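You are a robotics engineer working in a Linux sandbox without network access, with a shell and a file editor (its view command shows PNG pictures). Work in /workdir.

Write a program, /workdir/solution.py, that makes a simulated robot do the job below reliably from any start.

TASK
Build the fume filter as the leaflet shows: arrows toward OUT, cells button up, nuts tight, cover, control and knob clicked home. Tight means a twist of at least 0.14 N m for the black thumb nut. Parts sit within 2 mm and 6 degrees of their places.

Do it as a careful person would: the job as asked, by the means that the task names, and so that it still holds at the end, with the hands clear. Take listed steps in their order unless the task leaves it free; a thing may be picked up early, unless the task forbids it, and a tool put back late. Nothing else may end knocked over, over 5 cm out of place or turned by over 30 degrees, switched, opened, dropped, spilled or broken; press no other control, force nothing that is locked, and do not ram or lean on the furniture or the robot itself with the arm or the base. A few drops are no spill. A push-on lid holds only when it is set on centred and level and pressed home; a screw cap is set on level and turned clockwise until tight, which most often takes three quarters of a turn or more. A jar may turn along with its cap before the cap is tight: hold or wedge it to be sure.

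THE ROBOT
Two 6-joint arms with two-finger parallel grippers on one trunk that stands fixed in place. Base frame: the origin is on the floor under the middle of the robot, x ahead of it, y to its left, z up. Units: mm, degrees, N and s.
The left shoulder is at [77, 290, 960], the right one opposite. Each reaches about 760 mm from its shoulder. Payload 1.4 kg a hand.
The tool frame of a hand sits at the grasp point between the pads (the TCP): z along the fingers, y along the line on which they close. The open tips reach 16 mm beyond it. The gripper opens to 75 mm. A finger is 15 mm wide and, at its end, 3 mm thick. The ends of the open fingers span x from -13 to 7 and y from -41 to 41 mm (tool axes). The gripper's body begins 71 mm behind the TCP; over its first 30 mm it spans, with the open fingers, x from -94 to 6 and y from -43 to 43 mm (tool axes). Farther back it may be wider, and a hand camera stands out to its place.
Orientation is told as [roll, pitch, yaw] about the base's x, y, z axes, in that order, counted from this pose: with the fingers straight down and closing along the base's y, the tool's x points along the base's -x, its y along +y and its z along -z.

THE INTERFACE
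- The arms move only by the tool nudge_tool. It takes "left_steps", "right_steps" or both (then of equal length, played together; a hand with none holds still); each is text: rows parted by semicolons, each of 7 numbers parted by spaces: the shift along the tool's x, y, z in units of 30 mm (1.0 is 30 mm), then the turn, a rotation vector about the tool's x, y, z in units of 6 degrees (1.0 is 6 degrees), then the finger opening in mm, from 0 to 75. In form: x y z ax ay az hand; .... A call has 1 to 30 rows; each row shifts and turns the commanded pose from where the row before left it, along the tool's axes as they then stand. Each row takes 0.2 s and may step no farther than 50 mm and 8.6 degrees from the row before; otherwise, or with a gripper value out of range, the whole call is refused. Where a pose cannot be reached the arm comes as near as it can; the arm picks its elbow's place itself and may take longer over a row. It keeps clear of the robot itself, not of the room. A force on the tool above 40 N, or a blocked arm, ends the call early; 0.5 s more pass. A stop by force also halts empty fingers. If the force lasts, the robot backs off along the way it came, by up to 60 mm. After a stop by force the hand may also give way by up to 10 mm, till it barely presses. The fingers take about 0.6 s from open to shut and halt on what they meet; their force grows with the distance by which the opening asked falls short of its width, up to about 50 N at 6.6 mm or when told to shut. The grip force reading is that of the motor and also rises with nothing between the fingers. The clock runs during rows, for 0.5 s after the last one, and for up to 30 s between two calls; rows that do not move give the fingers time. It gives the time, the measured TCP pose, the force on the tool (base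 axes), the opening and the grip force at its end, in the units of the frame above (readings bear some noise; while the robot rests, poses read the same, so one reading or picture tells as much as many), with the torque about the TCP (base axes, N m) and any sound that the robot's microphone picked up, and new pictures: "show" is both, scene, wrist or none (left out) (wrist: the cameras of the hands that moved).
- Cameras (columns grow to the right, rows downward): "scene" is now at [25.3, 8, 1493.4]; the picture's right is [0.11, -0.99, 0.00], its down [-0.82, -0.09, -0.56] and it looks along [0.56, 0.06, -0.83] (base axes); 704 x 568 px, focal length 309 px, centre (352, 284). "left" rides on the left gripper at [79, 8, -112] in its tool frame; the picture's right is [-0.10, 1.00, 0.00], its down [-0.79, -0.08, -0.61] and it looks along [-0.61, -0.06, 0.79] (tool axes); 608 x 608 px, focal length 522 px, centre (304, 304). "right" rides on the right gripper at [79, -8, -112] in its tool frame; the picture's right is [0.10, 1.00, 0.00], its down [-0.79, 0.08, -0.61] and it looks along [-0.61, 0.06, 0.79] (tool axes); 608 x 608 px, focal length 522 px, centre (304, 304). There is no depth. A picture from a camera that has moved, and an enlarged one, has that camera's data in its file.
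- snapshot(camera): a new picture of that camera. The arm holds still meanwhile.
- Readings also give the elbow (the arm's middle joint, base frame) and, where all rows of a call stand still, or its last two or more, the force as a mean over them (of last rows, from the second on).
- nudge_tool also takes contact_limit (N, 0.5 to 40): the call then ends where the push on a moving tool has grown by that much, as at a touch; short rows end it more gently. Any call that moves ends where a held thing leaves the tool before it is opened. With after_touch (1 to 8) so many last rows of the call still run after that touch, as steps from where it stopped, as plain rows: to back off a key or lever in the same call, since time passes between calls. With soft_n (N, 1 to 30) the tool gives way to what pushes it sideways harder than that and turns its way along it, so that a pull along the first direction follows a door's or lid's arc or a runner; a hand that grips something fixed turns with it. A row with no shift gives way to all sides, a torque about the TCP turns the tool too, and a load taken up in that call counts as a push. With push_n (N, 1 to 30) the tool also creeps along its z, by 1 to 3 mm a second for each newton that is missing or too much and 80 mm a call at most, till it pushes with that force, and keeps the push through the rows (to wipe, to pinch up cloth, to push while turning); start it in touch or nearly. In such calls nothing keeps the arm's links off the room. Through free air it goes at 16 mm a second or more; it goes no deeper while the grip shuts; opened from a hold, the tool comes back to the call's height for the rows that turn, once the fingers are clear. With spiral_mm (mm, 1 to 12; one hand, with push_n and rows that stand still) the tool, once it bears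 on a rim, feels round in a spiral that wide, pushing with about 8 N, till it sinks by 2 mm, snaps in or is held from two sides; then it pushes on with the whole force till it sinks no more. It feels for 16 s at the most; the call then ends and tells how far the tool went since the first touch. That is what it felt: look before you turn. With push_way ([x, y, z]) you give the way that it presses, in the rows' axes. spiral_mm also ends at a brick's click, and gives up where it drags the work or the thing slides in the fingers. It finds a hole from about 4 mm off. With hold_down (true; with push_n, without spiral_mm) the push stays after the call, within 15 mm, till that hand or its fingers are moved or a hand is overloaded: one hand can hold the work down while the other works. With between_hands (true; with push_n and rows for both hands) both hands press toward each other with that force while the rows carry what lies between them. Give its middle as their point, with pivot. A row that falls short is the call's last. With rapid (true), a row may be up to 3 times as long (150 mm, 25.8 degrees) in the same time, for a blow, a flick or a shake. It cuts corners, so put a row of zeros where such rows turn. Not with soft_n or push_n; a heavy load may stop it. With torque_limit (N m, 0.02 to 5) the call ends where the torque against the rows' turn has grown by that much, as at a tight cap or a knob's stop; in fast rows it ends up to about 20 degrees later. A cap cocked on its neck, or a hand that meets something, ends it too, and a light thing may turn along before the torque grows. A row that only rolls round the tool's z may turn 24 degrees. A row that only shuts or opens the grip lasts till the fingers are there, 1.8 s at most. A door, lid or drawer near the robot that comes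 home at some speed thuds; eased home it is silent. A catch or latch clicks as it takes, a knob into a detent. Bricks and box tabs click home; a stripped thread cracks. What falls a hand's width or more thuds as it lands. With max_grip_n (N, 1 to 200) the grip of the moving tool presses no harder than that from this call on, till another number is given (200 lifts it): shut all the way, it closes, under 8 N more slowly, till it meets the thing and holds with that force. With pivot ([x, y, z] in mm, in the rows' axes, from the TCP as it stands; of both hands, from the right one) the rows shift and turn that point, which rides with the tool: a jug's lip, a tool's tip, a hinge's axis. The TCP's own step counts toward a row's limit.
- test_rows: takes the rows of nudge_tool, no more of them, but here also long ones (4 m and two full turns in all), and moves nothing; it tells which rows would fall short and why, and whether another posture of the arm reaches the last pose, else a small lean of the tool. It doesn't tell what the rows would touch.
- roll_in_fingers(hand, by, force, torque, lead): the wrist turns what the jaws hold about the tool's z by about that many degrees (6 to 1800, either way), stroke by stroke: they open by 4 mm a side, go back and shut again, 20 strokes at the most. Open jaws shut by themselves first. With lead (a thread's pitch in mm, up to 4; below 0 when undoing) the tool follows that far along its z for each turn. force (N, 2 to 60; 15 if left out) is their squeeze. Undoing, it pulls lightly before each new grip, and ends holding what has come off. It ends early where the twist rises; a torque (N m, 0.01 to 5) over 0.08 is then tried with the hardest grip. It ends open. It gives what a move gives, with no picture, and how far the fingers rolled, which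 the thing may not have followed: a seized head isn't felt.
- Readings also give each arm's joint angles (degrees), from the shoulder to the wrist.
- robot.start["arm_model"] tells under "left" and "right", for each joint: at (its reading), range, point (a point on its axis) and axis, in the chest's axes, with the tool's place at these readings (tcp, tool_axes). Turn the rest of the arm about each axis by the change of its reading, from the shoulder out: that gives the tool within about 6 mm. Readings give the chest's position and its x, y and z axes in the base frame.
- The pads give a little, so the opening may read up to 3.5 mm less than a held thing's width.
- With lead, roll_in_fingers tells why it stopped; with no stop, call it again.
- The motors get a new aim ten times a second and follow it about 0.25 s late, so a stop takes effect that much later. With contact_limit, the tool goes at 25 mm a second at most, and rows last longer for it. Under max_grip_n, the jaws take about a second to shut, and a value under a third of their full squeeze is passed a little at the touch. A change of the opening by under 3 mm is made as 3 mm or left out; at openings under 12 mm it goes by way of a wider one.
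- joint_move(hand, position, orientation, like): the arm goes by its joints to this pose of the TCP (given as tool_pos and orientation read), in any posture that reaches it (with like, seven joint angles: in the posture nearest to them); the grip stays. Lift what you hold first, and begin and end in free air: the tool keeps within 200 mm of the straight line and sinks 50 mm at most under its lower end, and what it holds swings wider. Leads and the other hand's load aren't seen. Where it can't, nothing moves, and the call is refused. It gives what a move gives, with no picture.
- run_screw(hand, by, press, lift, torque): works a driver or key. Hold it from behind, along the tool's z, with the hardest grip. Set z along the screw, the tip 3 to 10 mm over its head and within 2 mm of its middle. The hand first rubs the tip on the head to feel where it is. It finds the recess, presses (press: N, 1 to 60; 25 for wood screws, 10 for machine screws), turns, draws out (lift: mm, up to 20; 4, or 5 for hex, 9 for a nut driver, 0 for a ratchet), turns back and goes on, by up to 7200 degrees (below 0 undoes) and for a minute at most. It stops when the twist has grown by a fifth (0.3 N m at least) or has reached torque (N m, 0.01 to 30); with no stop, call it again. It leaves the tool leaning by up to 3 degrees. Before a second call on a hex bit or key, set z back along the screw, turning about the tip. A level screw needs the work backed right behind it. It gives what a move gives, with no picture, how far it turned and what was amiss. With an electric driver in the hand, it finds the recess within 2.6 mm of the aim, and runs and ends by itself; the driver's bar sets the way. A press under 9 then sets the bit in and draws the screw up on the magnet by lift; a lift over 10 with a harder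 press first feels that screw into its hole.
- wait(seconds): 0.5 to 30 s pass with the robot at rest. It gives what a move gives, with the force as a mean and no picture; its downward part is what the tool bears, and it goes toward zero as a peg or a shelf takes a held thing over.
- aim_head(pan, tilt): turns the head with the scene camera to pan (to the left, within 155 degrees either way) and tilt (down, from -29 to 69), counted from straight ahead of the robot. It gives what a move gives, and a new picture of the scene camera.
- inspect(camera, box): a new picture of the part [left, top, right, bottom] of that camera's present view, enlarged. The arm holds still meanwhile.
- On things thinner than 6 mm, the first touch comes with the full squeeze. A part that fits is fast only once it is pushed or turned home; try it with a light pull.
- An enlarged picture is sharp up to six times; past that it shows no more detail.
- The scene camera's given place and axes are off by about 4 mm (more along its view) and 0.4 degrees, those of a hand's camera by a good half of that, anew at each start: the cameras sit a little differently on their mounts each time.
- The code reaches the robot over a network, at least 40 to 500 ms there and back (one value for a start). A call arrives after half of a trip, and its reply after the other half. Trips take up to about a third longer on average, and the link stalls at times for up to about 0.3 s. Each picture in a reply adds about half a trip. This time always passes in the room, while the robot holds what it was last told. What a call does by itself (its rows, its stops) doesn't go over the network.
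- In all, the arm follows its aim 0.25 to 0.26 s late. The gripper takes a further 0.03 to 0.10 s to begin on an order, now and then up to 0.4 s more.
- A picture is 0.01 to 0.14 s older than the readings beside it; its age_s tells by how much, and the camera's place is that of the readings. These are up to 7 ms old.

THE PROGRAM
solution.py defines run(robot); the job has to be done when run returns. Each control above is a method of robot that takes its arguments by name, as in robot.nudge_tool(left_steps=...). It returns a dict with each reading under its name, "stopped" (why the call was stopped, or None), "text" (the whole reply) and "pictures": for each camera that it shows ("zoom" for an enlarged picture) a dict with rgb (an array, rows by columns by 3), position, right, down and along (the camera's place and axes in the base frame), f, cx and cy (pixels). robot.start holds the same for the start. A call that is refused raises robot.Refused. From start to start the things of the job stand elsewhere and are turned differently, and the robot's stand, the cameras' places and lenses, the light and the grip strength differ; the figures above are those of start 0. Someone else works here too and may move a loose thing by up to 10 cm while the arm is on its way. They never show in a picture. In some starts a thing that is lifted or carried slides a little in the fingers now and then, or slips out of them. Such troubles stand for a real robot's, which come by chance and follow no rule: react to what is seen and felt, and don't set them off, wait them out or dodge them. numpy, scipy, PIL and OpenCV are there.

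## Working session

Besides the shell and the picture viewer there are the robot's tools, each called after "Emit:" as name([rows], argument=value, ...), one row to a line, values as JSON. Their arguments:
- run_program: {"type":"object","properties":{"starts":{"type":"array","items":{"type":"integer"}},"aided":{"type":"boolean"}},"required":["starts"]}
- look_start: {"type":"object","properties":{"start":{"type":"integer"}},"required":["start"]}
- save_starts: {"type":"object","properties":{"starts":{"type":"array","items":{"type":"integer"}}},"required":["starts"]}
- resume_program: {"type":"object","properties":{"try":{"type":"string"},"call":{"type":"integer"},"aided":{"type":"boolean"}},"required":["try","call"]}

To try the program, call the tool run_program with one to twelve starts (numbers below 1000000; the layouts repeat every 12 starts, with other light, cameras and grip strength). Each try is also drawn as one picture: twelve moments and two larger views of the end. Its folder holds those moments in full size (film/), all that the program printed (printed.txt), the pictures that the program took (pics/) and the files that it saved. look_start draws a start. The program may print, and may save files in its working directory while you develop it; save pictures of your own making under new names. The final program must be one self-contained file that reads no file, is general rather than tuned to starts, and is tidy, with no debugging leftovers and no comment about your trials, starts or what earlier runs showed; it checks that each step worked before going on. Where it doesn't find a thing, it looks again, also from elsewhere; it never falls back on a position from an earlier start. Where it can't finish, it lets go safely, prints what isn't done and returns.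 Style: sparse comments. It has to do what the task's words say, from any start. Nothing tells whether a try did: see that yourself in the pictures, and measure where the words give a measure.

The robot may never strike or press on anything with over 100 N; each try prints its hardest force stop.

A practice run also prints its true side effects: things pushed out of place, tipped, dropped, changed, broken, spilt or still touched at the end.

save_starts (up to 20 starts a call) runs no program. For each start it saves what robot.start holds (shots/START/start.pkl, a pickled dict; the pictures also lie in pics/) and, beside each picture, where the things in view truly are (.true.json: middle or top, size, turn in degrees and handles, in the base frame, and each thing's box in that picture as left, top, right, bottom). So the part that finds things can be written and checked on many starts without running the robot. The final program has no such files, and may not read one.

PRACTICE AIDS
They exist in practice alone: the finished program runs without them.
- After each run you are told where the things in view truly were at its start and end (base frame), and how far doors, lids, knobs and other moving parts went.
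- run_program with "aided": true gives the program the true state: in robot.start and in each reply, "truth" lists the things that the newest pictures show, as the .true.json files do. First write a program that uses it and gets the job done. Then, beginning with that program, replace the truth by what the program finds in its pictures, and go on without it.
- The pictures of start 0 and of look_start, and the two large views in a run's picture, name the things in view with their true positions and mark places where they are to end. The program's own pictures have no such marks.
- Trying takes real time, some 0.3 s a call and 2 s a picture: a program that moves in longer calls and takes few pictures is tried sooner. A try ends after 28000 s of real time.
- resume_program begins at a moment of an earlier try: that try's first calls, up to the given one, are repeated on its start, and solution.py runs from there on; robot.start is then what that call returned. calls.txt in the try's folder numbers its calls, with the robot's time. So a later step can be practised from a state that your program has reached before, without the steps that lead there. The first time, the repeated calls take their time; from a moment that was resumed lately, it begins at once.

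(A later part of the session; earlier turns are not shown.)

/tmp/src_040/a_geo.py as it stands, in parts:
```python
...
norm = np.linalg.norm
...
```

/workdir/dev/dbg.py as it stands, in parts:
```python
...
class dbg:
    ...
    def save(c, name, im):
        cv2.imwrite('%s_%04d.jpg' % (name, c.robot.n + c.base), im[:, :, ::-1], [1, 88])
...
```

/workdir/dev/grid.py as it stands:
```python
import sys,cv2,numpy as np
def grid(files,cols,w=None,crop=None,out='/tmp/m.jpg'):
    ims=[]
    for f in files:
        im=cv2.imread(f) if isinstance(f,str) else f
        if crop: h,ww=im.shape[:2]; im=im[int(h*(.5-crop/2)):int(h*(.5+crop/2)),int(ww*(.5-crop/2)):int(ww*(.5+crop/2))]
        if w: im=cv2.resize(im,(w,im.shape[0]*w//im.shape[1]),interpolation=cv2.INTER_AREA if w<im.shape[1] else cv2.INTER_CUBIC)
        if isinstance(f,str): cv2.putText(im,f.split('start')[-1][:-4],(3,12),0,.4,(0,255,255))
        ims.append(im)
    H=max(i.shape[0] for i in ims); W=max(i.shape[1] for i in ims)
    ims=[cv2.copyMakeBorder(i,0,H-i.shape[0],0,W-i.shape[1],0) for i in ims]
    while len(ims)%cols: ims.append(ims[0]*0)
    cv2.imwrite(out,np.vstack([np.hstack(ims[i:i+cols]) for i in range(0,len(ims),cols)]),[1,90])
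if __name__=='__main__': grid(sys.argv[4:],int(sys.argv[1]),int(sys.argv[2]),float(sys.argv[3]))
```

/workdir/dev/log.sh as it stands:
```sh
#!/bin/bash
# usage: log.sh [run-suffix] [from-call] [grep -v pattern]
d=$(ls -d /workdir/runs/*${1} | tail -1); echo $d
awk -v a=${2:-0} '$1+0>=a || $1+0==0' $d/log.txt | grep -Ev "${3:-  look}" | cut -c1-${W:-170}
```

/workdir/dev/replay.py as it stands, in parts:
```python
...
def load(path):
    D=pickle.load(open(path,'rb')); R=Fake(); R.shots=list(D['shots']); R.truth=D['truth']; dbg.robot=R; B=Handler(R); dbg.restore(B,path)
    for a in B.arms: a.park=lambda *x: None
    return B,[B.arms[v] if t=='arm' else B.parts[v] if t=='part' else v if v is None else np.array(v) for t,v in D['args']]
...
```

```bash
cd /workdir; cat src/f_bench.py; python - <<'E'
import pickle, numpy as np
c=pickle.load(open('runs/041_start103/calls.pkl','rb'))
print(len(c))
for i in range(724,742):
    n,a,r=c[i]
    tr=r.get('truth') if isinstance(r,dict) else None
    s={k:(v if not isinstance(v,str) else v[:60]) for k,v in a.items()}
    print(i,n,s, np.round(r.get('right_tool_pos',[0]),1), r.get('right_opening'), r.get('stopped'), r.get('heard'))
    if tr:
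        print('     ',[(t['name'],t.get('middle') or t.get('top')) for t in tr if 'ring' in t['name'] or 'base' in t['name']][:4])
E
```

```text
# ---------------------------------------------------------------- knowing the bench

KIT = (BASE, HOOD, COVER, PLEATED, DUST, CARBON, CARBON, KNOB, CELL, CELL, RING, RING, CONTROL, FAN,
       GRILLE, GRILLE, NUT, NUT)
GRID = np.dstack(np.meshgrid(np.arange(200, 900, 5.0), np.arange(-620, 620, 5.0), indexing='ij'))
SURE = 0.85
# how freely a fit may shift (mm) and turn (degrees) a part
SEATED, GUIDED = (0.4, 0.4, 0.3, 0.4, 0.4, 0.6), (0.15, 0.15, 3, 0.5, 0.5, 0.5)
ASKEW, LYING = (2, 2, 4, 3, 3, 3), (2.5, 2.5, 0.05, 0.05, 0.05, 2.5)
HIDDEN = (0.5, 0.5, 0.05, 0.05, 0.05, 0.3)
HELD, SLID = (0.6, 0.3, 0.6, 0.7, 0.8, 0.7), (1.5, 0.3, 1.5, 0.7, 2.5, 0.7)


class Bench:
    """Keeps track of where every part is."""

    def __init__(self, robot):
        self.robot = robot
        self.arms = [Arm(robot, side) for side in ('left', 'right')]
        self.parts, self.lost, self.base, self.room, self.whole, self.stale = [], {}, None, None, None, False
        self.level = robot.start['chest position'][2] - 220

    @property
    def floor(self):
        return self.level + 100

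    def loose(self, kind=None):
        return [p for p in self.parts if p.parent is None and p is not self.base and kind in (None, p.kind)]

    def forget(self, part):
        self.parts.remove(part)
        self.lost[part.kind] = part.world

    def welcome(self, part, view, arms):
        """Takes in a part that has turned up. A panel has most likely tumbled no farther than it had to."""
        if part.kind in PANELS and part.kind in self.lost:
            part.T = min((part.T @ A for A in ROLLS), key=lambda T: norm(offset(self.lost[part.kind], T)[3:]))
        self.parts.append(part)
        view.orient(part, self.parts + arms)

    def overview(self):
        """The bench as the head sees it, joined from two enlarged pictures."""
        whole = self.robot.snapshot(camera='scene')['pictures']['scene']
        view = self.whole = View(whole, Node(camera_frame(whole)))
        (_, bottom), (_, top), (middle, _) = view.project(np.array(
            [(240, 0, self.level), (820, 0, self.level + 50), (450, 30, self.level)]))[0]
        width = (bottom - top) * view.size[0] / view.size[1]
        a, b = (self.robot.inspect(camera='scene', box=[float(v) for v in (left, top, left + width, bottom)])
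                ['pictures']['zoom'] for left in (middle - width, middle))
        return View({**a, 'rgb': np.hstack([a['rgb'], b['rgb']])}, Node(camera_frame(a)))

    def closeup(self, point, width):
        """An enlarged picture of the head camera, about width mm across."""
        u, depth = self.whole.project(point)
        half = width / 2 * self.whole.f / depth * self.whole.size / self.whole.size[0]
        u = np.clip(u, half, self.whole.size - half)
        picture = self.robot.inspect(camera='scene', box=np.r_[u - half, u + half].tolist())['pictures']['zoom']
        return View(picture, Node(camera_frame(picture)))

    def survey(self):
        for arm in self.arms:
            arm.park(self.floor)
        if self.base is None:
            self.robot.aim_head(pan=0, tilt=54)
        view = self.overview()
        hands = [n for arm in self.arms for n in arm.body() + [arm.camera]]
        finder = Finder(view, self.level, hands)
        if self.base is None:
            self.base = finder.find(BASE, [], False)
            if self.base is None:
                raise Changed('the base is not to be seen')
            fit([view], [self.base], {self.base: (15, 15, 15, 0.05, 0.05, 2)}, hands, (1.5, 1, 1, 0.7, 0.7, 0.5))
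            finder.level = self.level = self.base.T[2, 3]
            self.parts = [self.base]
        else:
            self.follow_base(finder)
        self.recheck(finder)
        self.search(finder)
        for part in self.loose():
            view.orient(part, self.parts + hands)
        self.stale = False
        if self.room is None:
            self.map_table(finder)
        dbg.survey(self, view)  #D

    def follow_base(self, finder):
        """Finds the base again, with all that is built on it."""
        view, base, start = finder.view, self.base, self.base.T
        built = [p for p in self.parts if base in p.chain()]
        others, results = built + finder.arms, []
        for yaw, reach in [(0, 4), *itertools.product(range(-32, 33, 4), (48, 150)), (None, 4)]:
            if yaw is None and not (found := finder.find(BASE, [], False)):
                break
            base.T = found.T if yaw is None else start @ turn(2, yaw)
            u, n = (np.vstack([view.normals(p, view.contour(p, others))[k] for p in built])[::2] for k in (1, 2))
            miss = view.best_shift(u, n, reach)[0]
            miss += view.best_shift(u + miss, n, reach // 8 + 1)[0]
            base.T = frame(base.T[:3, :3], view.on_level(view.project(base.T[:3, 3])[0] + miss, self.level))
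            fit([view], built, {base: (5, 5, 0.05, 0.05, 0.05, 4)}, others, (3, 2, 1.5, 1, 0.7, 0.7))
            shares, counts = np.array([view.support(p, others, 1.0) for p in built]).T
            results.append((shares @ counts / (counts.sum() + 1), base.T))
            dbg.say('  base?', yaw, results[-1][0], offset(start, base.T)) if yaw == 0 else None  #D
            if results[0][0] > 0.6:
                break
        base.T = max(results, key=lambda r: r[0])[1]

    def recheck(self, finder):
        """Forgets the loose parts that are gone from their places."""
        for part in self.loose():
            trial = Part(part.kind, part.T)
            others = [p for p in self.parts if p is not part]
            if len(finder.view.contour(part, others + finder.arms)) < 0.4 * len(finder.view.contour(part, [])):
                continue
            fit([finder.view], [trial], {trial: (3, 3, 0.05, 0.1, 0.1, 3)}, others + finder.arms, (2, 1.5, 1, 0.7))
            if finder.merit(trial, finder.paint(part.kind.colour), others) < 0.55:
                self.forget(part)
            elif norm(offset(part.T, trial.T)) > 4:
                part.T = trial.T

    def missing(self):
        kinds = list(KIT)
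        for part in self.parts:
            kinds.remove(part.kind)
        return kinds

    def search(self, finder):
        """At first all parts stand upright. What turns up later may have fallen, and is looked at more closely."""
        if self.room is None:
            for kind in self.missing():
                if (part := finder.find(kind, self.parts, False)) and part.merit > 0.75:
                    self.parts.append(part)
        for kind in self.missing():
            refuted = []
            while len(refuted) < 3 and (rough := finder.find(kind, self.parts + refuted, True)):
                near = Finder(self.closeup(rough.T[:3, 3], 330), self.level, finder.arms)
                part = near.find(kind, self.parts, True)
                dbg.say('  refound', kind.name, rough.T[:3, 3], rough.T[2, :3], rough.merit, part and (part.T[:3, 3], part.T[2, :3], round(float(part.merit), 2)))  #D
                if part and part.merit > SURE:
                    self.welcome(part, near.view, finder.arms)
                    break
                refuted.append(rough)

    def map_table(self, finder):
        """For each point of the grid, how far it is from the table's edge and from things that are not parts."""
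        u, _ = finder.view.project(np.dstack([GRID, np.full(GRID.shape[:2], self.level)]))
        top = (finder.table > 0.5) | (swell(covered(finder.view, self.parts), 6) > 0)
        top = cv2.remap(top.astype(np.uint8), u.astype(np.float32), None, cv2.INTER_NEAREST)
        self.room = 5 * cv2.distanceTransform(cv2.medianBlur(top, 3), cv2.DIST_L2, 5)

    def room_at(self, P):
        i, j = np.clip((P[..., :2] - GRID[0, 0]) / 5 + 0.5, 0, np.array(self.room.shape) - 1).astype(int).T
        return self.room[i, j]

    # looking with a hand

    def align(self, view, arm, seen, others, reach, rolls):
        """Turns the hand's pose about its camera till the parts lie roughly on their pictures."""
        C, back, trials = arm.camera.world, inv(arm.camera.T), []
        edges = [(p, view.contour(p, others)) for p in seen]
        for roll in rolls:
            arm.hand.T = C @ turn(2, roll) @ back
            u, n = (np.vstack([view.normals(p, E)[k] for p, E in edges]) for k in (1, 2))
            some = slice(None, None, len(u) // 400 + 1)
            miss, score = view.best_shift(u[some], n[some], reach)
            miss = miss / view.f / DEG
            trials.append((score, C @ turn(2, roll) @ turn(0, miss[1]) @ turn(1, -miss[0]) @ back))
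        arm.hand.T = max(trials, key=lambda t: t[0])[1]

    def freedom(self, part):
        return SEATED if part.seat is not None else ASKEW if part.parent or leans(part.T) else LYING

    def best_of(self, view, part, guesses, freedom, others):
        """Fits the part from each guess and keeps the pose that the picture bears out best."""
        results = []
        for part.T in guesses:
            fit([view], [part], {part: freedom}, others, (3, 2, 1.5, 1, 0.7, 0.5))
            share, count = view.support(part, others)
            results.append((share * count / (count + 8), part.T))
        part.T = max(results, key=lambda r: r[0])[1]

    def height(self, view, part, seat, others):
        """How high over its seat the picture shows the part; infinite if it is not in its guide.
        The part is left as it is seen."""
        parent, found = part.parent, part.world
        part.attach(self.base)
        self.best_of(view, part, [raised(seat, h) for h in (0, 3, 6, 10, 15, 20)], GUIDED, others)
        share, miss = view.support(part, others)[0], offset(seat, part.T)
        dbg.say('   sits', share, miss)  #D
        guided = share >= 0.4 and norm(miss[:2]) < 1.8 and norm(miss[3:5]) < 4
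        if not guided:
            self.best_of(view, part, [inv(self.base.world) @ found, part.T], ASKEW, others)
        part.attach(parent)
        return miss[2] if guided else np.inf

    def check_load(self, view, load, others):
        """Finds how the load sits in the fingers. It is taken to have slid only where that fits clearly better."""
        start = load.T
        fit([view], [load], {load: HELD}, others, (1, 0.7, 0.5))
        steady, share = load.T, view.support(load, others)[0]
        self.best_of(view, load, [start], SLID, others)
        if max(share, view.support(load, others)[0]) < 0.6:
            slides = itertools.product((0, -7, 7), (0,), (0, -8, 8, 16), (0,), (0, -12, 12, -25, 25), (0,))
            self.best_of(view, load, [moved(start, np.array(x)) for x in slides], SLID, others)
        if view.support(load, others)[0] < share + 0.08:
            load.T = steady

    def catch(self, view, part, others):
        """Searches the surroundings for a part on the table whose outline has not found its picture."""
        share, count = view.support(part, others)
        if share > 0.6 or count < 15:
            return False
        _, u, n, depth = view.normals(part, view.contour(part, others))
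        miss, _ = view.best_shift(u, n, int(9 * view.f / depth.mean()))
        guess = frame(part.T[:3, :3], view.on_level(view.project(part.T[:3, 3])[0] + miss, part.T[2, 3]))
        self.best_of(view, part, [part.T] + [moved(guess, np.r_[[0] * 5, a]) for a in (0, -5, 5)], LYING, others)
        return view.support(part, others)[0] > share + 0.15

    def look(self, arm, target, around=None):
        """Measures the hand, its load and the parts in view against each other."""
        view, load = arm.view(), arm.load
        doubt = arm.expect()
        others = self.parts + arm.body()
        seen = [p for p in self.parts if p in (target, load) or len(view.contour(p, others)) > 10
                and view.project(p.world[:3, 3])[0][1] < 0.72 * view.size[1]]
        prior = {n: n.T for n in seen + [arm.hand]} | {p: p.seat for p in seen if p.seat is not None}
        if load:
            self.check_load(view, load, others)
        unsure = bool(np.trace(doubt[3:, 3:]) > 1.5)
        if fixed := [p for p in seen if p is not load]:
            self.align(view, arm, fixed, others, *((72, (-4, -2, 0, 2, 4)) if unsure else (36, (-2, 0, 2))))
        free = {arm.hand: doubt} | {p: self.freedom(p) for p in fixed}
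        if load and load.kind is HOOD and self.base in free:
            free[self.base] = HIDDEN
        C = fit([view], fixed, free, others, (4, 3, 3) * unsure + (2.5, 2, 1.5, 1, 0.7, 0.5), prior)
        loose = [p for p in seen if p in self.loose()]
        if any([self.catch(view, p, others) for p in loose]):
            C = fit([view], fixed, free, others, (1.5, 1, 1, 0.7, 0.7, 0.5), prior)
        support = {p: view.support(p, others) for p in seen}
        dbg.look(self, arm, [view], seen, others, support, prior)  #D
        gone = [p for p, (share, count) in support.items()
                if (share < 0.35 if p in (target, load) else share < 0.2 and count > 30 and not p.vouched)]
        for part in gone:
            self.stale = part.vouched = True
        if gone := [p for p in gone if target in loose or p in (target, load, self.base)]:
            for node, T in prior.items():
                node.T = T
            if target in gone and target not in (load, self.base):
                self.forget(target)
            raise Changed(f'the {gone[0].kind.name} is not where it was')
        arm.learn(C[arm.hand])
        if around is not None:
            view = arm.view(around, 100)
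            before = {n: n.T for n in seen + [arm.hand]}  #D
            C = fit([view], seen, C | ({load: HELD} if load else {}), others, (0.6, 0.4, 0.3))
            dbg.look(self, arm, [view], seen, others, {target: view.support(target, others)}, before)  #D
            arm.learn(C[arm.hand])
        for part in set(loose) - {target}:
            if support[part][0] < 0.7 or support[part][1] < 30 or norm(part.T[:2, 3] - arm.hand.T[:2, 3]) > 200:
                part.T = prior[part]
        if self.base in seen and (target in loose or norm(self.base.T[:2, 3] - arm.hand.T[:2, 3]) > 160):
            self.base.T = prior[self.base]
        if target in loose and view.orient(target, others):
            raise Changed(f'the {target.kind.name} faces another way')
        return view
1250
724 joint_move {'hand': 'right', 'position': [430.3, -309.9, 859.9], 'orientation': [0.3, -1.9, 1.2]} [ 430.6 -309.8  859.4] 21.1 None None
      [('filter base', None), ('damper ring', None), ('damper ring', None)]
725 nudge_tool {'right_steps': '0.04959 0.10306 0.14213 0.02502 0.22801 -0.18972 0.00000; -0'} [477.6 -89.9 858.6] 21.1 None None
      [('filter base', None), ('damper ring', None), ('damper ring', None)]
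726 snapshot {'camera': 'right'} [0] None None None
      [('filter base', None), ('damper ring', None), ('damper ring', None)]
727 nudge_tool {'right_steps': '-0.10392 -0.02199 -0.72582 0.38675 -0.13969 0.15095 0.00000;'} [481.5 -91.2 843.7] 21.1 None None
      [('filter base', None), ('damper ring', None), ('damper ring', None)]
728 snapshot {'camera': 'right'} [0] None None None
      [('filter base', None), ('damper ring', None), ('damper ring', None)]
729 inspect {'camera': 'right', 'box': [132.51449306910604, 75.52742215624, 479.35269666546685, 422.3656257526008]} [0] None None None
      [('filter base', None), ('damper ring', None), ('damper ring', None)]
730 nudge_tool {'right_steps': '0.00364 0.00335 0.15250 -0.00026 -0.00003 -0.00002 0.00000; '} [481.2 -91.9 833.6] 21.1 None None
      [('filter base', None), ('damper ring', None), ('damper ring', None)]
731 nudge_tool {'right_steps': '0.00592 0.10576 0.17566 -0.14149 0.01024 0.02104 0.00000; 0.'} [481.1 -91.  832.5] 21.1 None None
      [('filter base', None), ('damper ring', None), ('damper ring', None)]
732 nudge_tool {'right_steps': '-0.03415 -0.12609 -0.30784 0.21693 -0.02725 -0.00841 0.00000'} [481.1 -91.5 834.4] 21.1 None None
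      [('filter base', None), ('damper ring', None), ('damper ring', None)]
733 nudge_tool {'right_steps': '0.00000 0.00000 0.00000 0.00000 0.00000 0.00000 28.06600', 'max_grip_n': 20} [481.1 -91.3 834.5] 28.2 None None
      [('filter base', None), ('damper ring', None), ('damper ring', None)]
734 nudge_tool {'right_steps': '0.00000 0.00000 0.00000 0.00000 0.00000 0.00000 28.06600; 0.'} [481.1 -91.3 834.4] 28.2 None None
      [('filter base', None), ('damper ring', None), ('damper ring', None)]
735 nudge_tool {'right_steps': '-0.09305 -0.09620 -0.52783 0.22682 -0.03738 -0.04154 28.0660'} [478.4 -92.6 857.9] 28.2 None None
      [('filter base', None), ('damper ring', None), ('damper ring', None)]
736 joint_move {'hand': 'right', 'position': [478.4, -92.6, 857.9], 'orientation': [-1.4, -0.9, 91.8]} [478.7 -92.8 857.6] 28.2 None None
      [('filter base', None), ('damper ring', None), ('damper ring', None)]
737 nudge_tool {'right_steps': '-0.13406 0.04398 0.29879 -0.08297 0.08388 -0.19011 28.06600;'} [481.  -87.7 856.7] 28.2 None None
      [('filter base', None), ('damper ring', None), ('damper ring', None)]
738 snapshot {'camera': 'right'} [0] None None None
      [('filter base', None), ('damper ring', None), ('damper ring', None)]
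739 joint_move {'hand': 'right', 'position': [481.0, -87.7, 856.7], 'orientation': [-2.2, -1.4, 92.2]} [481.2 -88.1 857.2] 28.2 None None
      [('filter base', None), ('damper ring', None), ('damper ring', None)]
740 nudge_tool {'right_steps': '-0.24048 0.00029 -0.32404 0.17152 -0.19494 -0.19148 38.00000'} [479.8 -86.7 857.6] 38.1 None None
      [('filter base', None), ('damper ring', None), ('damper ring', None)]
741 snapshot {'camera': 'right'} [0] None None None
      [('filter base', None), ('damper ring', None), ('damper ring', None)]
```

```bash
cd /workdir; python - <<'E'
import pickle, numpy as np
c=pickle.load(open('runs/041_start103/calls.pkl','rb'))
print([t for t in c[724][2]['truth'] if 'ring' in t['name']][0])
for i in list(range(712,746))+[800,900]:
    n,a,r=c[i]
    tr=r.get('truth') if isinstance(r,dict) else None
    if tr and n in('snapshot','inspect'):
        print(i,n,[(t['name'][:5],[v for k,v in t.items() if k in('centre','center','position','middle_mm','at')] or list(t.values())[1]) for t in tr if 'ring' in t['name'] or 'base' in t['name']][:4])
E
python dev/grid.py 2 600 0 runs/041_start103/l_0729.jpg runs/041_start103/l_0739.jpg; ls runs/041_start103/l_07[1-4]*
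```

```text
{'name': 'damper ring', 'centre': [484.0, -96.0, 805.0], 'size': [18.0, 18.0, 8.0], 'yaw': -81.0, 'tilt': 0, 'foot_top_z': [801.0, 809.0]}
714 snapshot [('filte', [[445.0, -62.0, 780.0]]), ('dampe', [[484.0, -96.0, 805.0]]), ('dampe', [[421.0, -41.0, 805.0]])]
717 snapshot [('filte', [[445.0, -62.0, 780.0]]), ('dampe', [[484.0, -96.0, 805.0]]), ('dampe', [[421.0, -41.0, 805.0]])]
719 snapshot [('filte', [[445.0, -62.0, 780.0]]), ('dampe', [[484.0, -96.0, 805.0]]), ('dampe', [[421.0, -41.0, 805.0]])]
726 snapshot [('filte', [[445.0, -62.0, 780.0]]), ('dampe', [[484.0, -96.0, 805.0]]), ('dampe', [[421.0, -41.0, 805.0]])]
728 snapshot [('filte', [[445.0, -62.0, 780.0]]), ('dampe', [[484.0, -96.0, 805.0]]), ('dampe', [[421.0, -41.0, 805.0]])]
729 inspect [('filte', [[445.0, -62.0, 780.0]]), ('dampe', [[484.0, -96.0, 805.0]]), ('dampe', [[421.0, -41.0, 805.0]])]
738 snapshot [('filte', [[443.0, -63.0, 780.0]]), ('dampe', [[483.0, -96.0, 805.0]]), ('dampe', [[384.0, -3.0, 744.0]])]
741 snapshot [('filte', [[443.0, -63.0, 780.0]]), ('dampe', [[483.0, -96.0, 805.0]]), ('dampe', [[384.0, -3.0, 744.0]])]
743 snapshot [('filte', [[443.0, -63.0, 780.0]]), ('dampe', [[483.0, -96.0, 805.0]]), ('dampe', [[384.0, -3.0, 744.0]])]
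runs/041_start103/l_0715.jpg
runs/041_start103/l_0718.jpg
runs/041_start103/l_0720.jpg
runs/041_start103/l_0727.jpg
runs/041_start103/l_0729.jpg
runs/041_start103/l_0730.jpg
runs/041_start103/l_0739.jpg
runs/041_start103/l_0742.jpg
runs/041_start103/l_0744.jpg
runs/041_start103/l_0747.jpg
```

```bash
cd /workdir; cat dev/grid.py | head -30; python - <<'E'
from PIL import Image
a=[Image.open(f'runs/041_start103/l_{k}.jpg') for k in ('0729','0739')]
print(a[0].size)
W=Image.new('RGB',(1216,608))
for i,m in enumerate(a): W.paste(m.resize((608,608)),(608*i,0))
W.save('/tmp/m.jpg')
E
```

```text
import sys,cv2,numpy as np
def grid(files,cols,w=None,crop=None,out='/tmp/m.jpg'):
    ims=[]
    for f in files:
        im=cv2.imread(f) if isinstance(f,str) else f
        if crop: h,ww=im.shape[:2]; im=im[int(h*(.5-crop/2)):int(h*(.5+crop/2)),int(ww*(.5-crop/2)):int(ww*(.5+crop/2))]
        if w: im=cv2.resize(im,(w,im.shape[0]*w//im.shape[1]),interpolation=cv2.INTER_AREA if w<im.shape[1] else cv2.INTER_CUBIC)
        if isinstance(f,str): cv2.putText(im,f.split('start')[-1][:-4],(3,12),0,.4,(0,255,255))
        ims.append(im)
    H=max(i.shape[0] for i in ims); W=max(i.shape[1] for i in ims)
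    ims=[cv2.copyMakeBorder(i,0,H-i.shape[0],0,W-i.shape[1],0) for i in ims]
    while len(ims)%cols: ims.append(ims[0]*0)
    cv2.imwrite(out,np.vstack([np.hstack(ims[i:i+cols]) for i in range(0,len(ims),cols)]),[1,90])
if __name__=='__main__': grid(sys.argv[4:],int(sys.argv[1]),int(sys.argv[2]),float(sys.argv[3]))
(608, 608)
```

View /tmp/m.jpg

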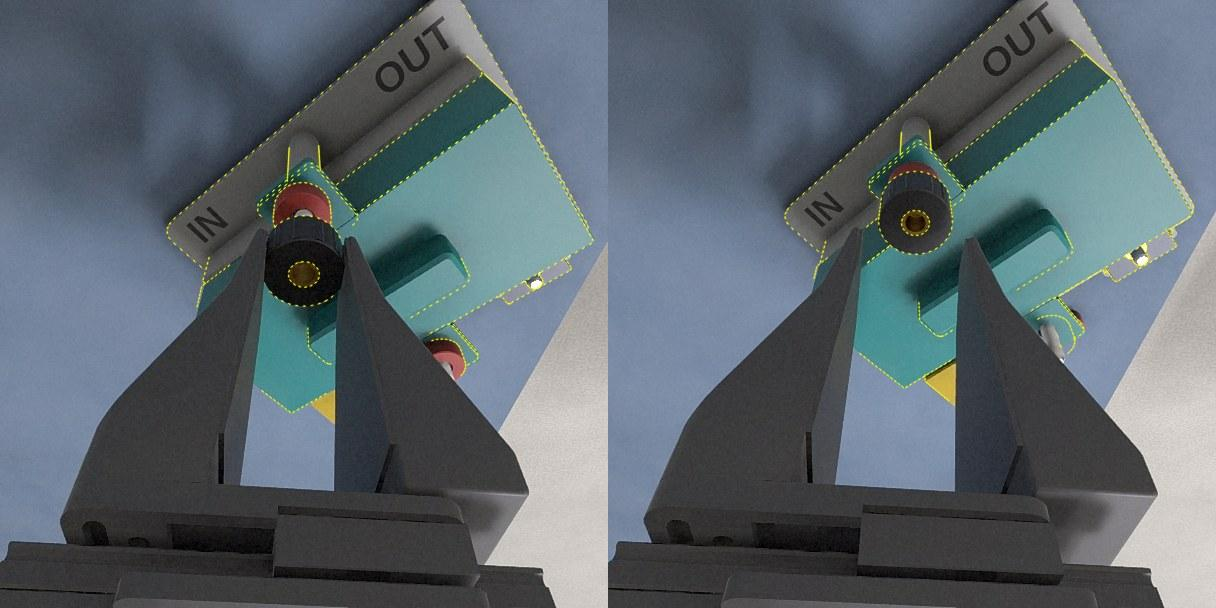

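```bash
cd /workdir; cat > dev/t_jump.py <<'E'
import pickle, sys, glob, numpy as np
for run in sys.argv[1:]:
  for d in sorted(glob.glob(f'runs/{run}_start*')):
    try: c=pickle.load(open(d+'/calls.pkl','rb'))
    except Exception as e: print(d,'none'); continue
    prev=None; tool={'left':None,'right':None}; near=[]; out=[]
    for i,(n,a,r) in enumerate(c):
        if not isinstance(r,dict): continue
        for s in tool:
            if s+'_tool_pos' in r: near.append((i,np.array(r[s+'_tool_pos']),r[s+'_opening']))
        if n not in('snapshot',) or not r.get('truth'): continue
        cur=[(t['name'],np.array(t['centre'])) for t in r['truth'] if 'centre' in t]
        if prev is None: prev={}
        for name,p in cur:
            old=prev.setdefault(name,[])
            k=[j for j,(q,_) in enumerate(old) if np.linalg.norm(q-p)<12]
            if k: old[k[0]]=(p,i); continue
            # a new place: which old place is no longer occupied
            free=[j for j,(q,_) in enumerate(old) if not any(nm==name and np.linalg.norm(q-pp)<12 for nm,pp in cur)]
            cnt=2 if any(w in name for w in('ring','nut','cell','carbon','grille')) else 1
            if len(old)<cnt: old.append((p,i)); continue
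            if not free: continue
            j=min(free,key=lambda j:np.linalg.norm(old[j][0]-p))
            q,i0=old[j]
            dmin=min([np.linalg.norm(t-q) for ii,t,o in near if ii>=i0-3] or [999])
            dnew=min([np.linalg.norm(t-p) for ii,t,o in near if ii>=i0-3] or [999])
            if dmin>45 and dnew>45 and np.linalg.norm(q-p)<130: out.append(f'{name[:10]} {i0}-{i} {q.astype(int)}->{p.astype(int)} d{np.linalg.norm((q-p)[:2]):.0f} hand{dmin:.0f}')
            old[j]=(p,i)
    print(d[5:],len(c),out[:4])
E
python dev/t_jump.py 036 037 039 040 041 | cut -c1-330
```

```text
036_start2 1537 ['carbon car 480-488 [424 -64 771]->[412 -65 771] d12 hand51']
036_start4 508 []
036_start5 1435 []
036_start6 1509 []
037_start10 1307 []
037_start7 1703 ['battery ce 399-409 [517 200 758]->[506 176 749] d26 hand69']
037_start8 1035 []
037_start9 1357 []
039_start72 1148 []
039_start73 1408 []
039_start75 977 []
039_start83 725 []
040_start87 1496 []
040_start88 1303 []
040_start92 1169 []
040_start95 1271 []
041_start101 1433 []
041_start102 1421 []
041_start103 1250 ['damper rin 728-738 [421 -41 805]->[384  -3 744] d53 hand83']
041_start105 1271 ['carbon car 364-380 [371 -45 859]->[420 -73 791] d56 hand46']
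041_start106 1354 []
041_start98 1477 []
```

```bash
cd /workdir; cat src/b_parts.py | tail -75; cat src/d_find.py | sed -n 60,144p
```

```text
BARS = Badge(5, 12 * U, 12 * V, (1, 0, 0), ROLLS[:4], stripes)
BUTTON = Badge(4 * U, 4 * V, 17, UP, FLIP, lambda tone: 1 - abs(tone.mean((0, 1)) @ (-1.2, 2.4, -1.2)))
BORE = Badge(5.5 * U, 5.5 * V, -7, -UP, FLIP, lambda tone: agreement(tone, np.hypot(U, V) > 0.55))


class Kind:
    """axes: about which of x, y, z it may be turned half round and stay the same."""

    def __init__(self, name, shape, colour, axes='', is_round=False, squeeze=20, bite=11, handle=None, badge=None):
        self.name, self.shape, self.colour, self.is_round = name, shape, colour, is_round
        self.squeeze, self.bite, self.badge = squeeze, bite, badge
        self.twins = [np.eye(4)] + [turn('xyz'.index(a), 180) for a in axes]
        self.size = shape.high - shape.low
        self.handle = np.array(handle or (shape.mid, self.size / 2), float)


BASE = Kind('base', base_shape(), 'grey', '', False, 50, 16, ((0, CHANNEL - POST, 42), (6, 6, 14.6)))
GRILLE = Kind('grille', panel_shape(10), 'slate', 'z', badge=BARS)
DUST = Kind('dust filter', panel_shape(12), 'green', 'z')
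PLEATED = Kind('pleated filter', panel_shape(24), 'blue', badge=ARROWS[24])
CARBON = Kind('carbon cartridge', panel_shape(15), 'orange', 'z')
FAN = Kind('fan', panel_shape(20, 1.8), 'black', bite=9, badge=ARROWS[20])
CELL = Kind('cell', Shape([drum(9, -17, 17, top=0.6, foot=0.6)], [outline(circle(7.6, 17, n=24))]),
            'purple', '', True, 25, 13, badge=BUTTON)
COVER = Kind('cell cover', Shape([block(53, 27, -12, 12, top=1, r=1.6)]), 'yellow', 'z', squeeze=30)
CONTROL = Kind('speed control', Shape([block(30, 24, -10, 10, top=0.8, foot=0.5, r=0.8),
                                       drum(5, 9, 11, n=16), drum(3, 10, 20, top=1, n=12)]),
               'navy', 'z', squeeze=30, bite=9, handle=((0, 0, 0), (15, 12, 10)))
HOOD = Kind('hood', hood_shape(), 'teal', 'z', squeeze=45, handle=((0, 0, 16.5), (30, 7, 7)))
RING = Kind('damper ring', Shape([drum(9, -4, 4, top=0.5, foot=0.5)]), 'red', 'x', True, 12, 6)
NUT = Kind('thumb nut', Shape([drum(11, -6.5, 6.5, top=0.4, foot=0.4)], [outline(circle(4.2, 6.5, n=16))]),
           'black', 'x', True, bite=9)
KNOB = Kind('knob', Shape([drum(10.1, -7, 7, top=1.1, foot=0.3)]), 'orange', '', True, 30, 9, badge=BORE)
PLINTH, APRON = Shape([block(150, 126, 0, 80, r=6, step=4)]), Shape([block(210, 186, 0, 80, step=8)])
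PANELS = (GRILLE, DUST, PLEATED, CARBON, FAN)


class Step:
    """Heights over the seat. entry: where the part meets its guide. caught: from where it is not lifted again.
    grip: from where it has to be pressed. drop: from where it may be let go. slack: up to where it looks home."""

    def __init__(self, kind, place, entry, grip=0, drop=0, lean=22, clicks=False, caught=None, slack=3):
        self.kind, self.seat, self.entry, self.caught = kind, shift(*place), entry, caught or entry - 2.7
        self.grip, self.drop, self.lean, self.clicks, self.slack = grip, drop, lean, clicks, slack


STEPS = [Step(kind, (SLOTS[slot], CHANNEL, FLOOR + 25), 20, drop=14, lean=32)
         for kind, slot in ((GRILLE, 0), (GRILLE, 6), (DUST, 1), (PLEATED, 2), (CARBON, 3), (CARBON, 4), (FAN, 5))]
STEPS += [Step(CELL, (HOLDER[0] + x, HOLDER[1], FLOOR + 17), 15) for x in (13, -13)]
STEPS += [Step(COVER, (*HOLDER, 33), 19, 2, clicks=True),
          Step(CONTROL, (*SOCKET, FLOOR + 10), 6.2, 1.5, clicks=True),
          Step(HOOD, (0, CHANNEL, 50.1), 29.5, lean=38, caught=18, slack=4.5)]
STEPS += [Step(RING, (0, CHANNEL + y, 65), 19) for y in (POST, -POST)]
STEPS += [Step(NUT, (0, CHANNEL + y, 80.6), 5.9, lean=5, slack=4.5) for y in (POST, -POST)]
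STEPS += [Step(KNOB, (*SOCKET, 34), 9, 4, clicks=True)]


class Part(Node):
    def __init__(self, kind, T):
        super().__init__(T, None, kind.shape)
        self.kind, self.seat, self.vouched, self.merit, self.twists = kind, None, False, 0, []
        self.votes = [(0.0, A) for A in kind.badge.turns] if kind.badge else []


def resting(kind, R, x, y, table):
    """The pose of a part that lies on the table, turned by R."""
    T = frame(R[:3, :3], (x, y, table))
    return T if kind is BASE else raised(T, table - apply(T, kind.shape.corners)[:, 2].min())


def settled(kind, T, table):
    """Where a part comes to rest that is let go with its lowest edge on the table."""
    edge = kind.shape.corners[apply(T, kind.shape.corners)[:, 2].argmin()]
    x, y, _ = T[:3, 3] + apply(T, edge) - apply(levelled(T), edge)
    return resting(kind, levelled(T), x, y, table)
    def paint(self, name):
        a, b, dark, bright = PAINTS[name]
        strong = np.hypot(a, b) > 0.4
        start = np.array(PAINTS['grey'][:2]) * (name != 'blue') if strong else np.zeros(2)
        way, d = np.array([a, b]) - start, self.hue[..., :2] - start
        t = np.clip(d @ way / (way @ way), 0.45 if strong else 0.85, 1.5 if strong else 1.3)
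        width = 0.05 + 0.17 * t * norm(way)
        like = np.exp(-(norm(d - t[..., None] * way, axis=2) / width) ** 4)
        lit = (self.hue[..., 2] > dark) & (self.hue[..., 2] < bright)
        return (like * lit * (1 - self.bare) * ~self.blind).astype(np.float32)

    def merit(self, part, paint, known):
        """How well the view bears out a part at its pose; 0 where it speaks against it."""
        eye = self.view.camera.world[:3, 3]
        others = [k for k in known if k is not part]
        nearer = [k for k in others if norm(k.world[:3, 3] - eye) < norm(part.world[:3, 3] - eye)]
        body = covered(self.view, [part])
        shown = (body > 0) & ~self.blind & (covered(self.view, nearer) == 0)
        rim = (swell(body, 5) > swell(body, 2)) & ~self.blind & (swell(covered(self.view, others), 2) == 0)
        framed = self.view.inside(self.view.project(apply(part.world, part.shape.corners))[0], 0).all()
        if shown.sum() < max(0.3 * body.sum(), 20) or not rim.any() or not framed:
            return 0.0
        edges, _ = self.view.support(part, others + self.arms, 1.0)
        own, bare, spill = paint[shown].mean(), self.bare[shown].mean(), paint[rim].mean()
        if own < 0.12 or bare > 0.3 or spill > 0.45 or edges < 0.3 or self.table[rim].mean() < 0.15:
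            return 0.0
        return max(edges + 0.5 * min(own, 0.6) - 1.5 * bare - spill + 0.2 * self.table[rim].mean(), 0.0)

    def guesses(self, kind, paint, known, toppled):
        view = self.view
        taken = swell(covered(view, known), 1) > 0
        fresh = paint * ~taken
        gain = (fresh + 0.25 * (1 - self.table - fresh) * ~(taken | self.blind) - self.bare).astype(np.float32)
        blobs = cv2.morphologyEx((fresh > 0.5).astype(np.uint8), cv2.MORPH_OPEN, np.ones((2, 2), np.uint8))
        _, _, stats, centres = cv2.connectedComponentsWithStats(swell(blobs, 2))
        found = []
        for (left, top, w, h, area), centre in zip(stats[1:], centres[1:]):
            x, y, _ = view.on_level(centre, self.level + kind.size[2] / 2)
            scale = view.f / view.project(np.array([x, y, self.level]))[1]
            least = np.prod(np.sort(kind.size)[:2]) * scale ** 2
            if not (200 < x < 860 and abs(y) < 620 and 0.25 * least < area < 60 * least):
                continue
            if self.table[max(top - 4, 0):top + h + 4, max(left - 4, 0):left + w + 4].mean() < 0.08:
                continue
            pad = int(kind.shape.radius * scale * 1.3) + 8
            region = [cv2.copyMakeBorder(m, *[2 * pad] * 4, cv2.BORDER_CONSTANT)
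                      [top:top + h + 4 * pad, left:left + w + 4 * pad] for m in (gain, fresh)]
            found.append([])
            for k, rest in enumerate(rests(kind, toppled)):
                span = 1 if kind.is_round and k == 0 else 360 if kind in (BASE, CONTROL) or leans(rest) else 180
                trials = []
                for yaw in range(0, span, 10):
                    T = resting(kind, turn(2, yaw) @ rest, x, y, self.level)
                    at = view.project(T[:3, 3])[0]
                    body = silhouette(view, kind.shape, T, np.zeros((2 * pad + 1,) * 2, np.uint8), at - pad)
                    score = sum(sign * cv2.matchTemplate(m, t.astype(np.float32), cv2.TM_CCORR) for sign, m, t in
                                ((1, region[0], body), (-0.7, region[1], swell(body, 4) - swell(body, 1))))
                    _, best, _, (u, v) = cv2.minMaxLoc(score)
                    T[:3, 3] = view.on_level((left + u - pad, top + v - pad), T[2, 3])
                    trials.append((best / body.sum() * body.sum() ** 0.3, T))
                value = np.array([t[0] for t in trials])
                found[-1] += [trials[i] for i in np.argsort(-value)
                              if value[i] > 0 and value[i] >= max(value[i - 1], value[(i + 1) % len(value)])][:4]
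        found = sorted(filter(None, found), key=lambda blob: -max(value for value, _ in blob))
        return [T for blob in found[:12] for _, T in blob]

    def refine(self, part, others):
        """Fits a guess to the view. One that leans may tilt, but stays in touch with the table."""
        if not leans(part.T):
            return fit([self.view], [part], {part: (4, 4, 0.05, 0.1, 0.1, 8)}, others, (3, 2, 2, 1.5, 1, 0.7))
        for spreads in ((4, 3, 3), (2, 2, 1.5), (1, 0.7)):
            fit([self.view], [part], {part: (4, 4, 1, 8, 8, 8)}, others, spreads)
            z = resting(part.kind, part.T, 0, 0, self.level)[2, 3]
            part.T[:3, 3] = self.view.on_level(self.view.project(part.T[:3, 3])[0], z)

    def find(self, kind, known, toppled):
        """The best part of this kind that is not among the known ones, or None."""
        paint, found = self.paint(kind.colour), []
        for T in self.guesses(kind, paint, known, toppled):
            part = Part(kind, T)
            self.refine(part, known + self.arms)
            if all(k.shape.distance(apply(inv(k.world), T[None, :3, 3]))[0] >= 0 for k in known):
                part.merit = self.merit(part, paint, known) - 0.06 * leans(T)
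                found.append(part)
        return max((p for p in found if p.merit > 0.45), key=lambda p: p.merit, default=None)
```

```bash
cd /workdir; for d in runs/039_start* runs/040_start* runs/041_start*; do echo "$(basename $d): $(grep -E ' look [lr] ' $d/log.txt | awk '{for(i=5;i<=NF;i++) if ($i ~ /^[a-z ]+:0\.[01]/) {split($i,a,":"); printf "%s@%s ", a[1], $1}}' | cut -c1-260)"; done; grep -n "def look" -A22 dev/*.py | grep -v "^dev/x" | head -40; grep -h "CHANGED" runs/04[01]_start*/log.txt | sed 's/^ *[0-9]* *[0-9]* //' | cut -c1-70 | sort | uniq -c | sort -rn
```

```text
039_start72: 
039_start73: plea@110 
039_start75: damp@86 
039_start83: base@104 
040_start87: spee@454 dust@738 gril@738 dust@766 gril@766 gril@766 
040_start88: thum@190 
040_start92: damp@1161 
040_start95: knob@24 carb@620 fan@620 
041_start101: knob@1352 
041_start102: cell@84 
041_start103: thum@110 damp@739 damp@742 damp@744 damp@747 damp@764 damp@779 damp@794 damp@812 damp@827 damp@842 damp@857 damp@872 damp@887 damp@902 damp@917 damp@948 damp@990 damp@1000 damp@1003 damp@1005 damp@1009 damp@1026 damp@1041 damp@1056 damp@1071 damp@1086 damp@110
041_start105: 
041_start106: damp@107 fan@547 thum@834 
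041_start98: thum@107 
dev/dbg.py:43:    def look(c, B, arm, views, seen, others, support, prior):
dev/dbg.py-44-        c.save('l', np.hstack([c.overlay(v, seen, others) for v in views]))
dev/dbg.py-45-        c.say('  look', arm.side[0], offset(prior[arm.hand], arm.hand.T), ' '.join('%s:%.2f%s' % (p.kind.name[:4], s[0], '' if norm(offset(prior[p], p.T)) < 2 else offset(prior[p], p.T)) for p, s in support.items()))
dev/dbg.py-46-    @classmethod
dev/dbg.py-47-    def seat(c, B, part, seat):
dev/dbg.py-48-        msg = ''
dev/dbg.py-49-        T = c.robot.truth or []
dev/dbg.py-50-        b = [t for t in T if t['name'] == 'filter base']
dev/dbg.py-51-        if b:
dev/dbg.py-52-            W = shift(*b[0]['centre'][:2], 740) @ turn(2, b[0]['yaw']); m = [t for t in T if NAMES.get(t['name']) is part.kind]
dev/dbg.py-53-            if m:
dev/dbg.py-54-                t = min(m, key=lambda t: norm(apply(inv(W), t['centre']) - seat[:3, 3]))
dev/dbg.py-55-                msg = ('true', apply(inv(W), t['centre']), 'yaw', t['yaw'] - b[0]['yaw'], 'tilt', t['tilt'], t['foot_top_z'])
dev/dbg.py-56-        c.say('SEAT', part.kind.name, seat[:3, 3], offset(seat, inv(B.base.world) @ part.world), *msg, 'real %.0f' % (time.time() - c.t0))
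dev/dbg.py-57-    @classmethod
dev/dbg.py-58-    def state(c, B):
dev/dbg.py-59-        ref = lambda p: None if p.parent is None else 'base' if p.parent is B.base else [a.hand for a in B.arms].index(p.parent)
dev/dbg.py-60-        skip = ('robot', 'hand', 'fingers', 'camera', 'load', 'wide', 'reply')
dev/dbg.py-61-        return dict(parts=[(p.kind.name, ref(p), {k: v for k, v in vars(p).items() if k not in ('kind', 'parent', 'shape')}) for p in B.parts],
dev/dbg.py-62-                    arms=[({k: v for k, v in vars(a).items() if k not in skip}, a.camera.T, a.hand.T, [f.T for f in a.fingers]) for a in B.arms],
dev/dbg.py-63-                    rest={k: v for k, v in vars(B).items() if k not in ('robot', 'arms', 'parts', 'base', 'whole', 'steps', 'lost')})
dev/dbg.py-64-    @classmethod
dev/dbg.py-65-    def mark(c, B, tag=''):
      2 CHANGED the knob is not where it was
      2 CHANGED the hand does not come to its place
      1 CHANGED the hood does not go in
      1 CHANGED the damper ring is not where it was
      1 CHANGED stopped in row 6 (right hand): the held thing left the tool; t
      1 CHANGED stopped in row 6 (left hand): the held thing left the tool; th
```

```bash
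cd /workdir; grep -H "CHANGED.*not where" runs/03[4-9]_start*/log.txt runs/04*_start*/log.txt | cut -c6-100; for x in "040_start92 1150 1175" "041_start101 1345 1362" "040_start95 15 36"; do set -- $x; W=200 dev/log.sh $1 $2 zzz | awk -v b=$3 '$1+0<=b' | head -14; done
```

```text
034_start0/log.txt:  25    36 CHANGED the speed control is not where it was
034_start0/log.txt:  95   148 CHANGED the base is not where it was
034_start3/log.txt: 799  1565 CHANGED the base is not where it was
034_start3/log.txt: 822  1615 CHANGED the speed control is not where it was
034_start3/log.txt: 833  1636 CHANGED the carbon cartridge is not where it was
034_start3/log.txt: 844  1657 CHANGED the pleated filter is not where it was
034_start3/log.txt: 855  1678 CHANGED the fan is not where it was
034_start3/log.txt: 866  1698 CHANGED the carbon cartridge is not where it was
034_start3/log.txt: 876  1718 CHANGED the grille is not where it was
035_start2/log.txt:  19    24 CHANGED the grille is not where it was
035_start2/log.txt: 139   189 CHANGED the thumb nut is not where it was
035_start2/log.txt: 149   201 CHANGED the thumb nut is not where it was
035_start2/log.txt: 159   213 CHANGED the thumb nut is not where it was
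035_start2/log.txt: 339   456 CHANGED the fan is not where it was
035_start4/log.txt: 396   595 CHANGED the thumb nut is not where it was
035_start5/log.txt:  91   153 CHANGED after lay the knob is not where it was
035_start5/log.txt: 227   404 CHANGED the cell cover is not where it was
035_start7/log.txt: 357   608 CHANGED after lay the thumb nut is not where it was
036_start2/log.txt: 489   773 CHANGED the hood is not where it was
037_start10/log.txt:1180  1849 CHANGED the thumb nut is not where it was
037_start7/log.txt:  24    33 CHANGED the speed control is not where it was
037_start7/log.txt:1015  1607 CHANGED the cell is not where it was
038_start11/log.txt: 455   750 CHANGED the dust filter is not where it was
038_start11/log.txt: 905  1500 CHANGED the base is not where it was
038_start11/log.txt: 917  1524 CHANGED the base is not where it was
038_start11/log.txt: 930  1549 CHANGED the base is not where it was
038_start11/log.txt: 940  1561 CHANGED the base is not where it was
038_start11/log.txt: 950  1573 CHANGED the base is not where it was
038_start11/log.txt: 960  1585 CHANGED the base is not where it was
038_start11/log.txt: 970  1597 CHANGED the base is not where it was
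038_start11/log.txt: 980  1609 CHANGED the base is not where it was
038_start11/log.txt: 990  1621 CHANGED the base is not where it was
038_start11/log.txt:1000  1633 CHANGED the base is not where it was
038_start3/log.txt:  50    88 CHANGED the speed control is not where it was
038_start3/log.txt: 361   692 CHANGED the grille is not where it was
038_start3/log.txt: 438   845 CHANGED the grille is not where it was
038_start3/log.txt: 506   983 CHANGED the grille is not where it was
038_start3/log.txt: 574  1117 CHANGED the grille is not where it was
038_start3/log.txt: 639  1245 CHANGED the grille is not where it was
038_start3/log.txt:1157  2247 CHANGED the base is not where it was
038_start8/log.txt: 324   534 CHANGED the fan is not where it was
038_start8/log.txt: 404   661 CHANGED the grille is not where it was
038_start8/log.txt: 526   860 CHANGED the grille is not where it was
039_start75/log.txt:  86   130 CHANGED the damper ring is not where it was
039_start83/log.txt: 104   155 CHANGED the base is not where it was
040_start95/log.txt:  24    36 CHANGED the knob is not where it was
041_start101/log.txt:1352  2705 CHANGED the knob is not where it was
041_start106/log.txt: 107   192 CHANGED the damper ring is not where it was
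/workdir/runs/040_start92
1150  1918   look l [ 0.1 -0.1  0.1  0.2  0.1 -0. ] base:0.54 hood:0.57 cell:0.81 knob:0.94 damp:0.96 spee:0.72 thum:0.86
1151  1918   look l [ 0.  0.  0.  0. -0.  0.] knob:0.97
1151  1918  landed [-0.3 -0.8  0.4 -0.1 -0.2  0.3] 0.98
1151  1918 MARK lined
1153  1921    > nudge_tool heard: snap
1153  1921    down [ 0.8 -0.2 -0.3 -0.2 -0.3  0.1] [-0.   2.5  0.7 -1.5 -0.5 -0.3] [-0.72, 0.56, 6.44]
1154  1923    press 5.00 [-0.2  0.3 -0.2] [1.15, -1.76, 8.92]
1161  1932   look l [ 0.2  0.2 -0.8 -0.  -0.   0. ] base:0.56 hood:0.62[-0.3  1.4  1.  -1.9 -0.1 -0.2] cell:0.82 knob:0.90[-0.  -1.1  1.7  2.  -0.3  0.5] damp:0.00 spee:0.64 thum:0.80
1161  1932    sits 0.89 [ 0.1 -0.1  0.1  0.  -0.   0. ]
1161  1932 SEAT knob [ 44. -46.  34.] [ 0.1 -0.1  0.1  0.  -0.   0. ] real 2130
1168  1941   base? 0 0.76 [ 2.8  1.9 -0.8  0.   0.   0.2]
1168  1941 survey level 735.98 missing [] real 2136
1169  1941 review [('hood', 0.83), ('cell cover', 0.93), ('knob', 0.97), ('thumb nut', 0.98), ('thumb nut', 0.89)]
/workdir/runs/041_start101
1348  2697   look l [-0.2  0.8  0.5  0.4 -0.2  0. ] base:0.60 hood:0.46 cell:0.95 knob:0.95[ 1.2 -2.6 -0.  -0.  -0.   0. ]
1351  2705   settle [-0.3 -0.5 -0.2] 0.30 [-0.  -0.2  0.4 -0.4 -0.2  0. ] [ 27.  39. 100.  30.  90.  -1.]
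1352  2705   look l [-0.   0.5  0.1 -0.   0.   0. ] base:0.73 cell:0.87 knob:0.04[ 1.1 -3.6  0.   0.  -0.  -0. ]
1352  2705 CHANGED the knob is not where it was
1360  2717   base? 0 0.72 [-0.6  0.3 -0.3 -0.  -0.   0.1]
1361  2717   refound knob [462.  163.1 753. ] [0. 0. 1.] 1.42 (array([462. , 163.1, 753. ]), array([ 0., -0.,  1.]), 1.46)
1361  2717 survey level 745.96 missing [] real 3398
1361  2717 fetch knob [462.  163.1 753. ] left 1.40 20.26 10.00
/workdir/runs/040_start95
  16    15   badge pleated filter [0.71, 0.91, None, None, 0.06, 0.08, None, None]
  16    15   badge fan [0.72, 0.91, None, None, -0.01, 0.01, None, None]
  16    15 survey level 738.74 missing [] real 21
  16    15 aside knob [ 395.6 -112.7  745.7] [ 410.  -245.   745.7] right
  19    28   look r [ 4.6 -6.6  1.5 -3.1  1.4  0.7] knob:0.89 cell:0.73 damp:0.94 spee:0.67
  22    31   look r [-0.8 -1.3 -0.2  0.   0.2  0.2] base:0.51[ 1.7  0.9 -0.   0.  -0.  -0.6] knob:0.88 cell:0.29[-0.6  2.1  0.   0.   0.   0. ] cell:0.71 damp:0.94 spee:0.62
  23    36   settle [ 0.7 -1.  -0.2] 0.70 [-0.2 -0.2  0.4 -0.4 -0.  -0. ] [29. 44. 92. 41. 88.  4.]
  24    36   look r [ 0.6  0.4  0.2  0.  -0.   0. ] knob:0.09[2.8 1.8 0.  0.  0.  4.9] damp:0.92 spee:0.71
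  24    36 CHANGED the knob is not where it was
  32    45   base? 0 0.69 [-0.  0. -0. -0. -0. -0.]
  33    45   refound knob [ 391.  -195.8  745.7] [ 0. -0.  1.] 1.48 (array([ 391. , -195.8,  745.7]), array([ 0., -0.,  1.]), 1.49)
  33    45 survey level 738.74 missing [] real 46
  33    45 aside cell [439.2  31.6 755.7] [410.  115.  755.7] left
```

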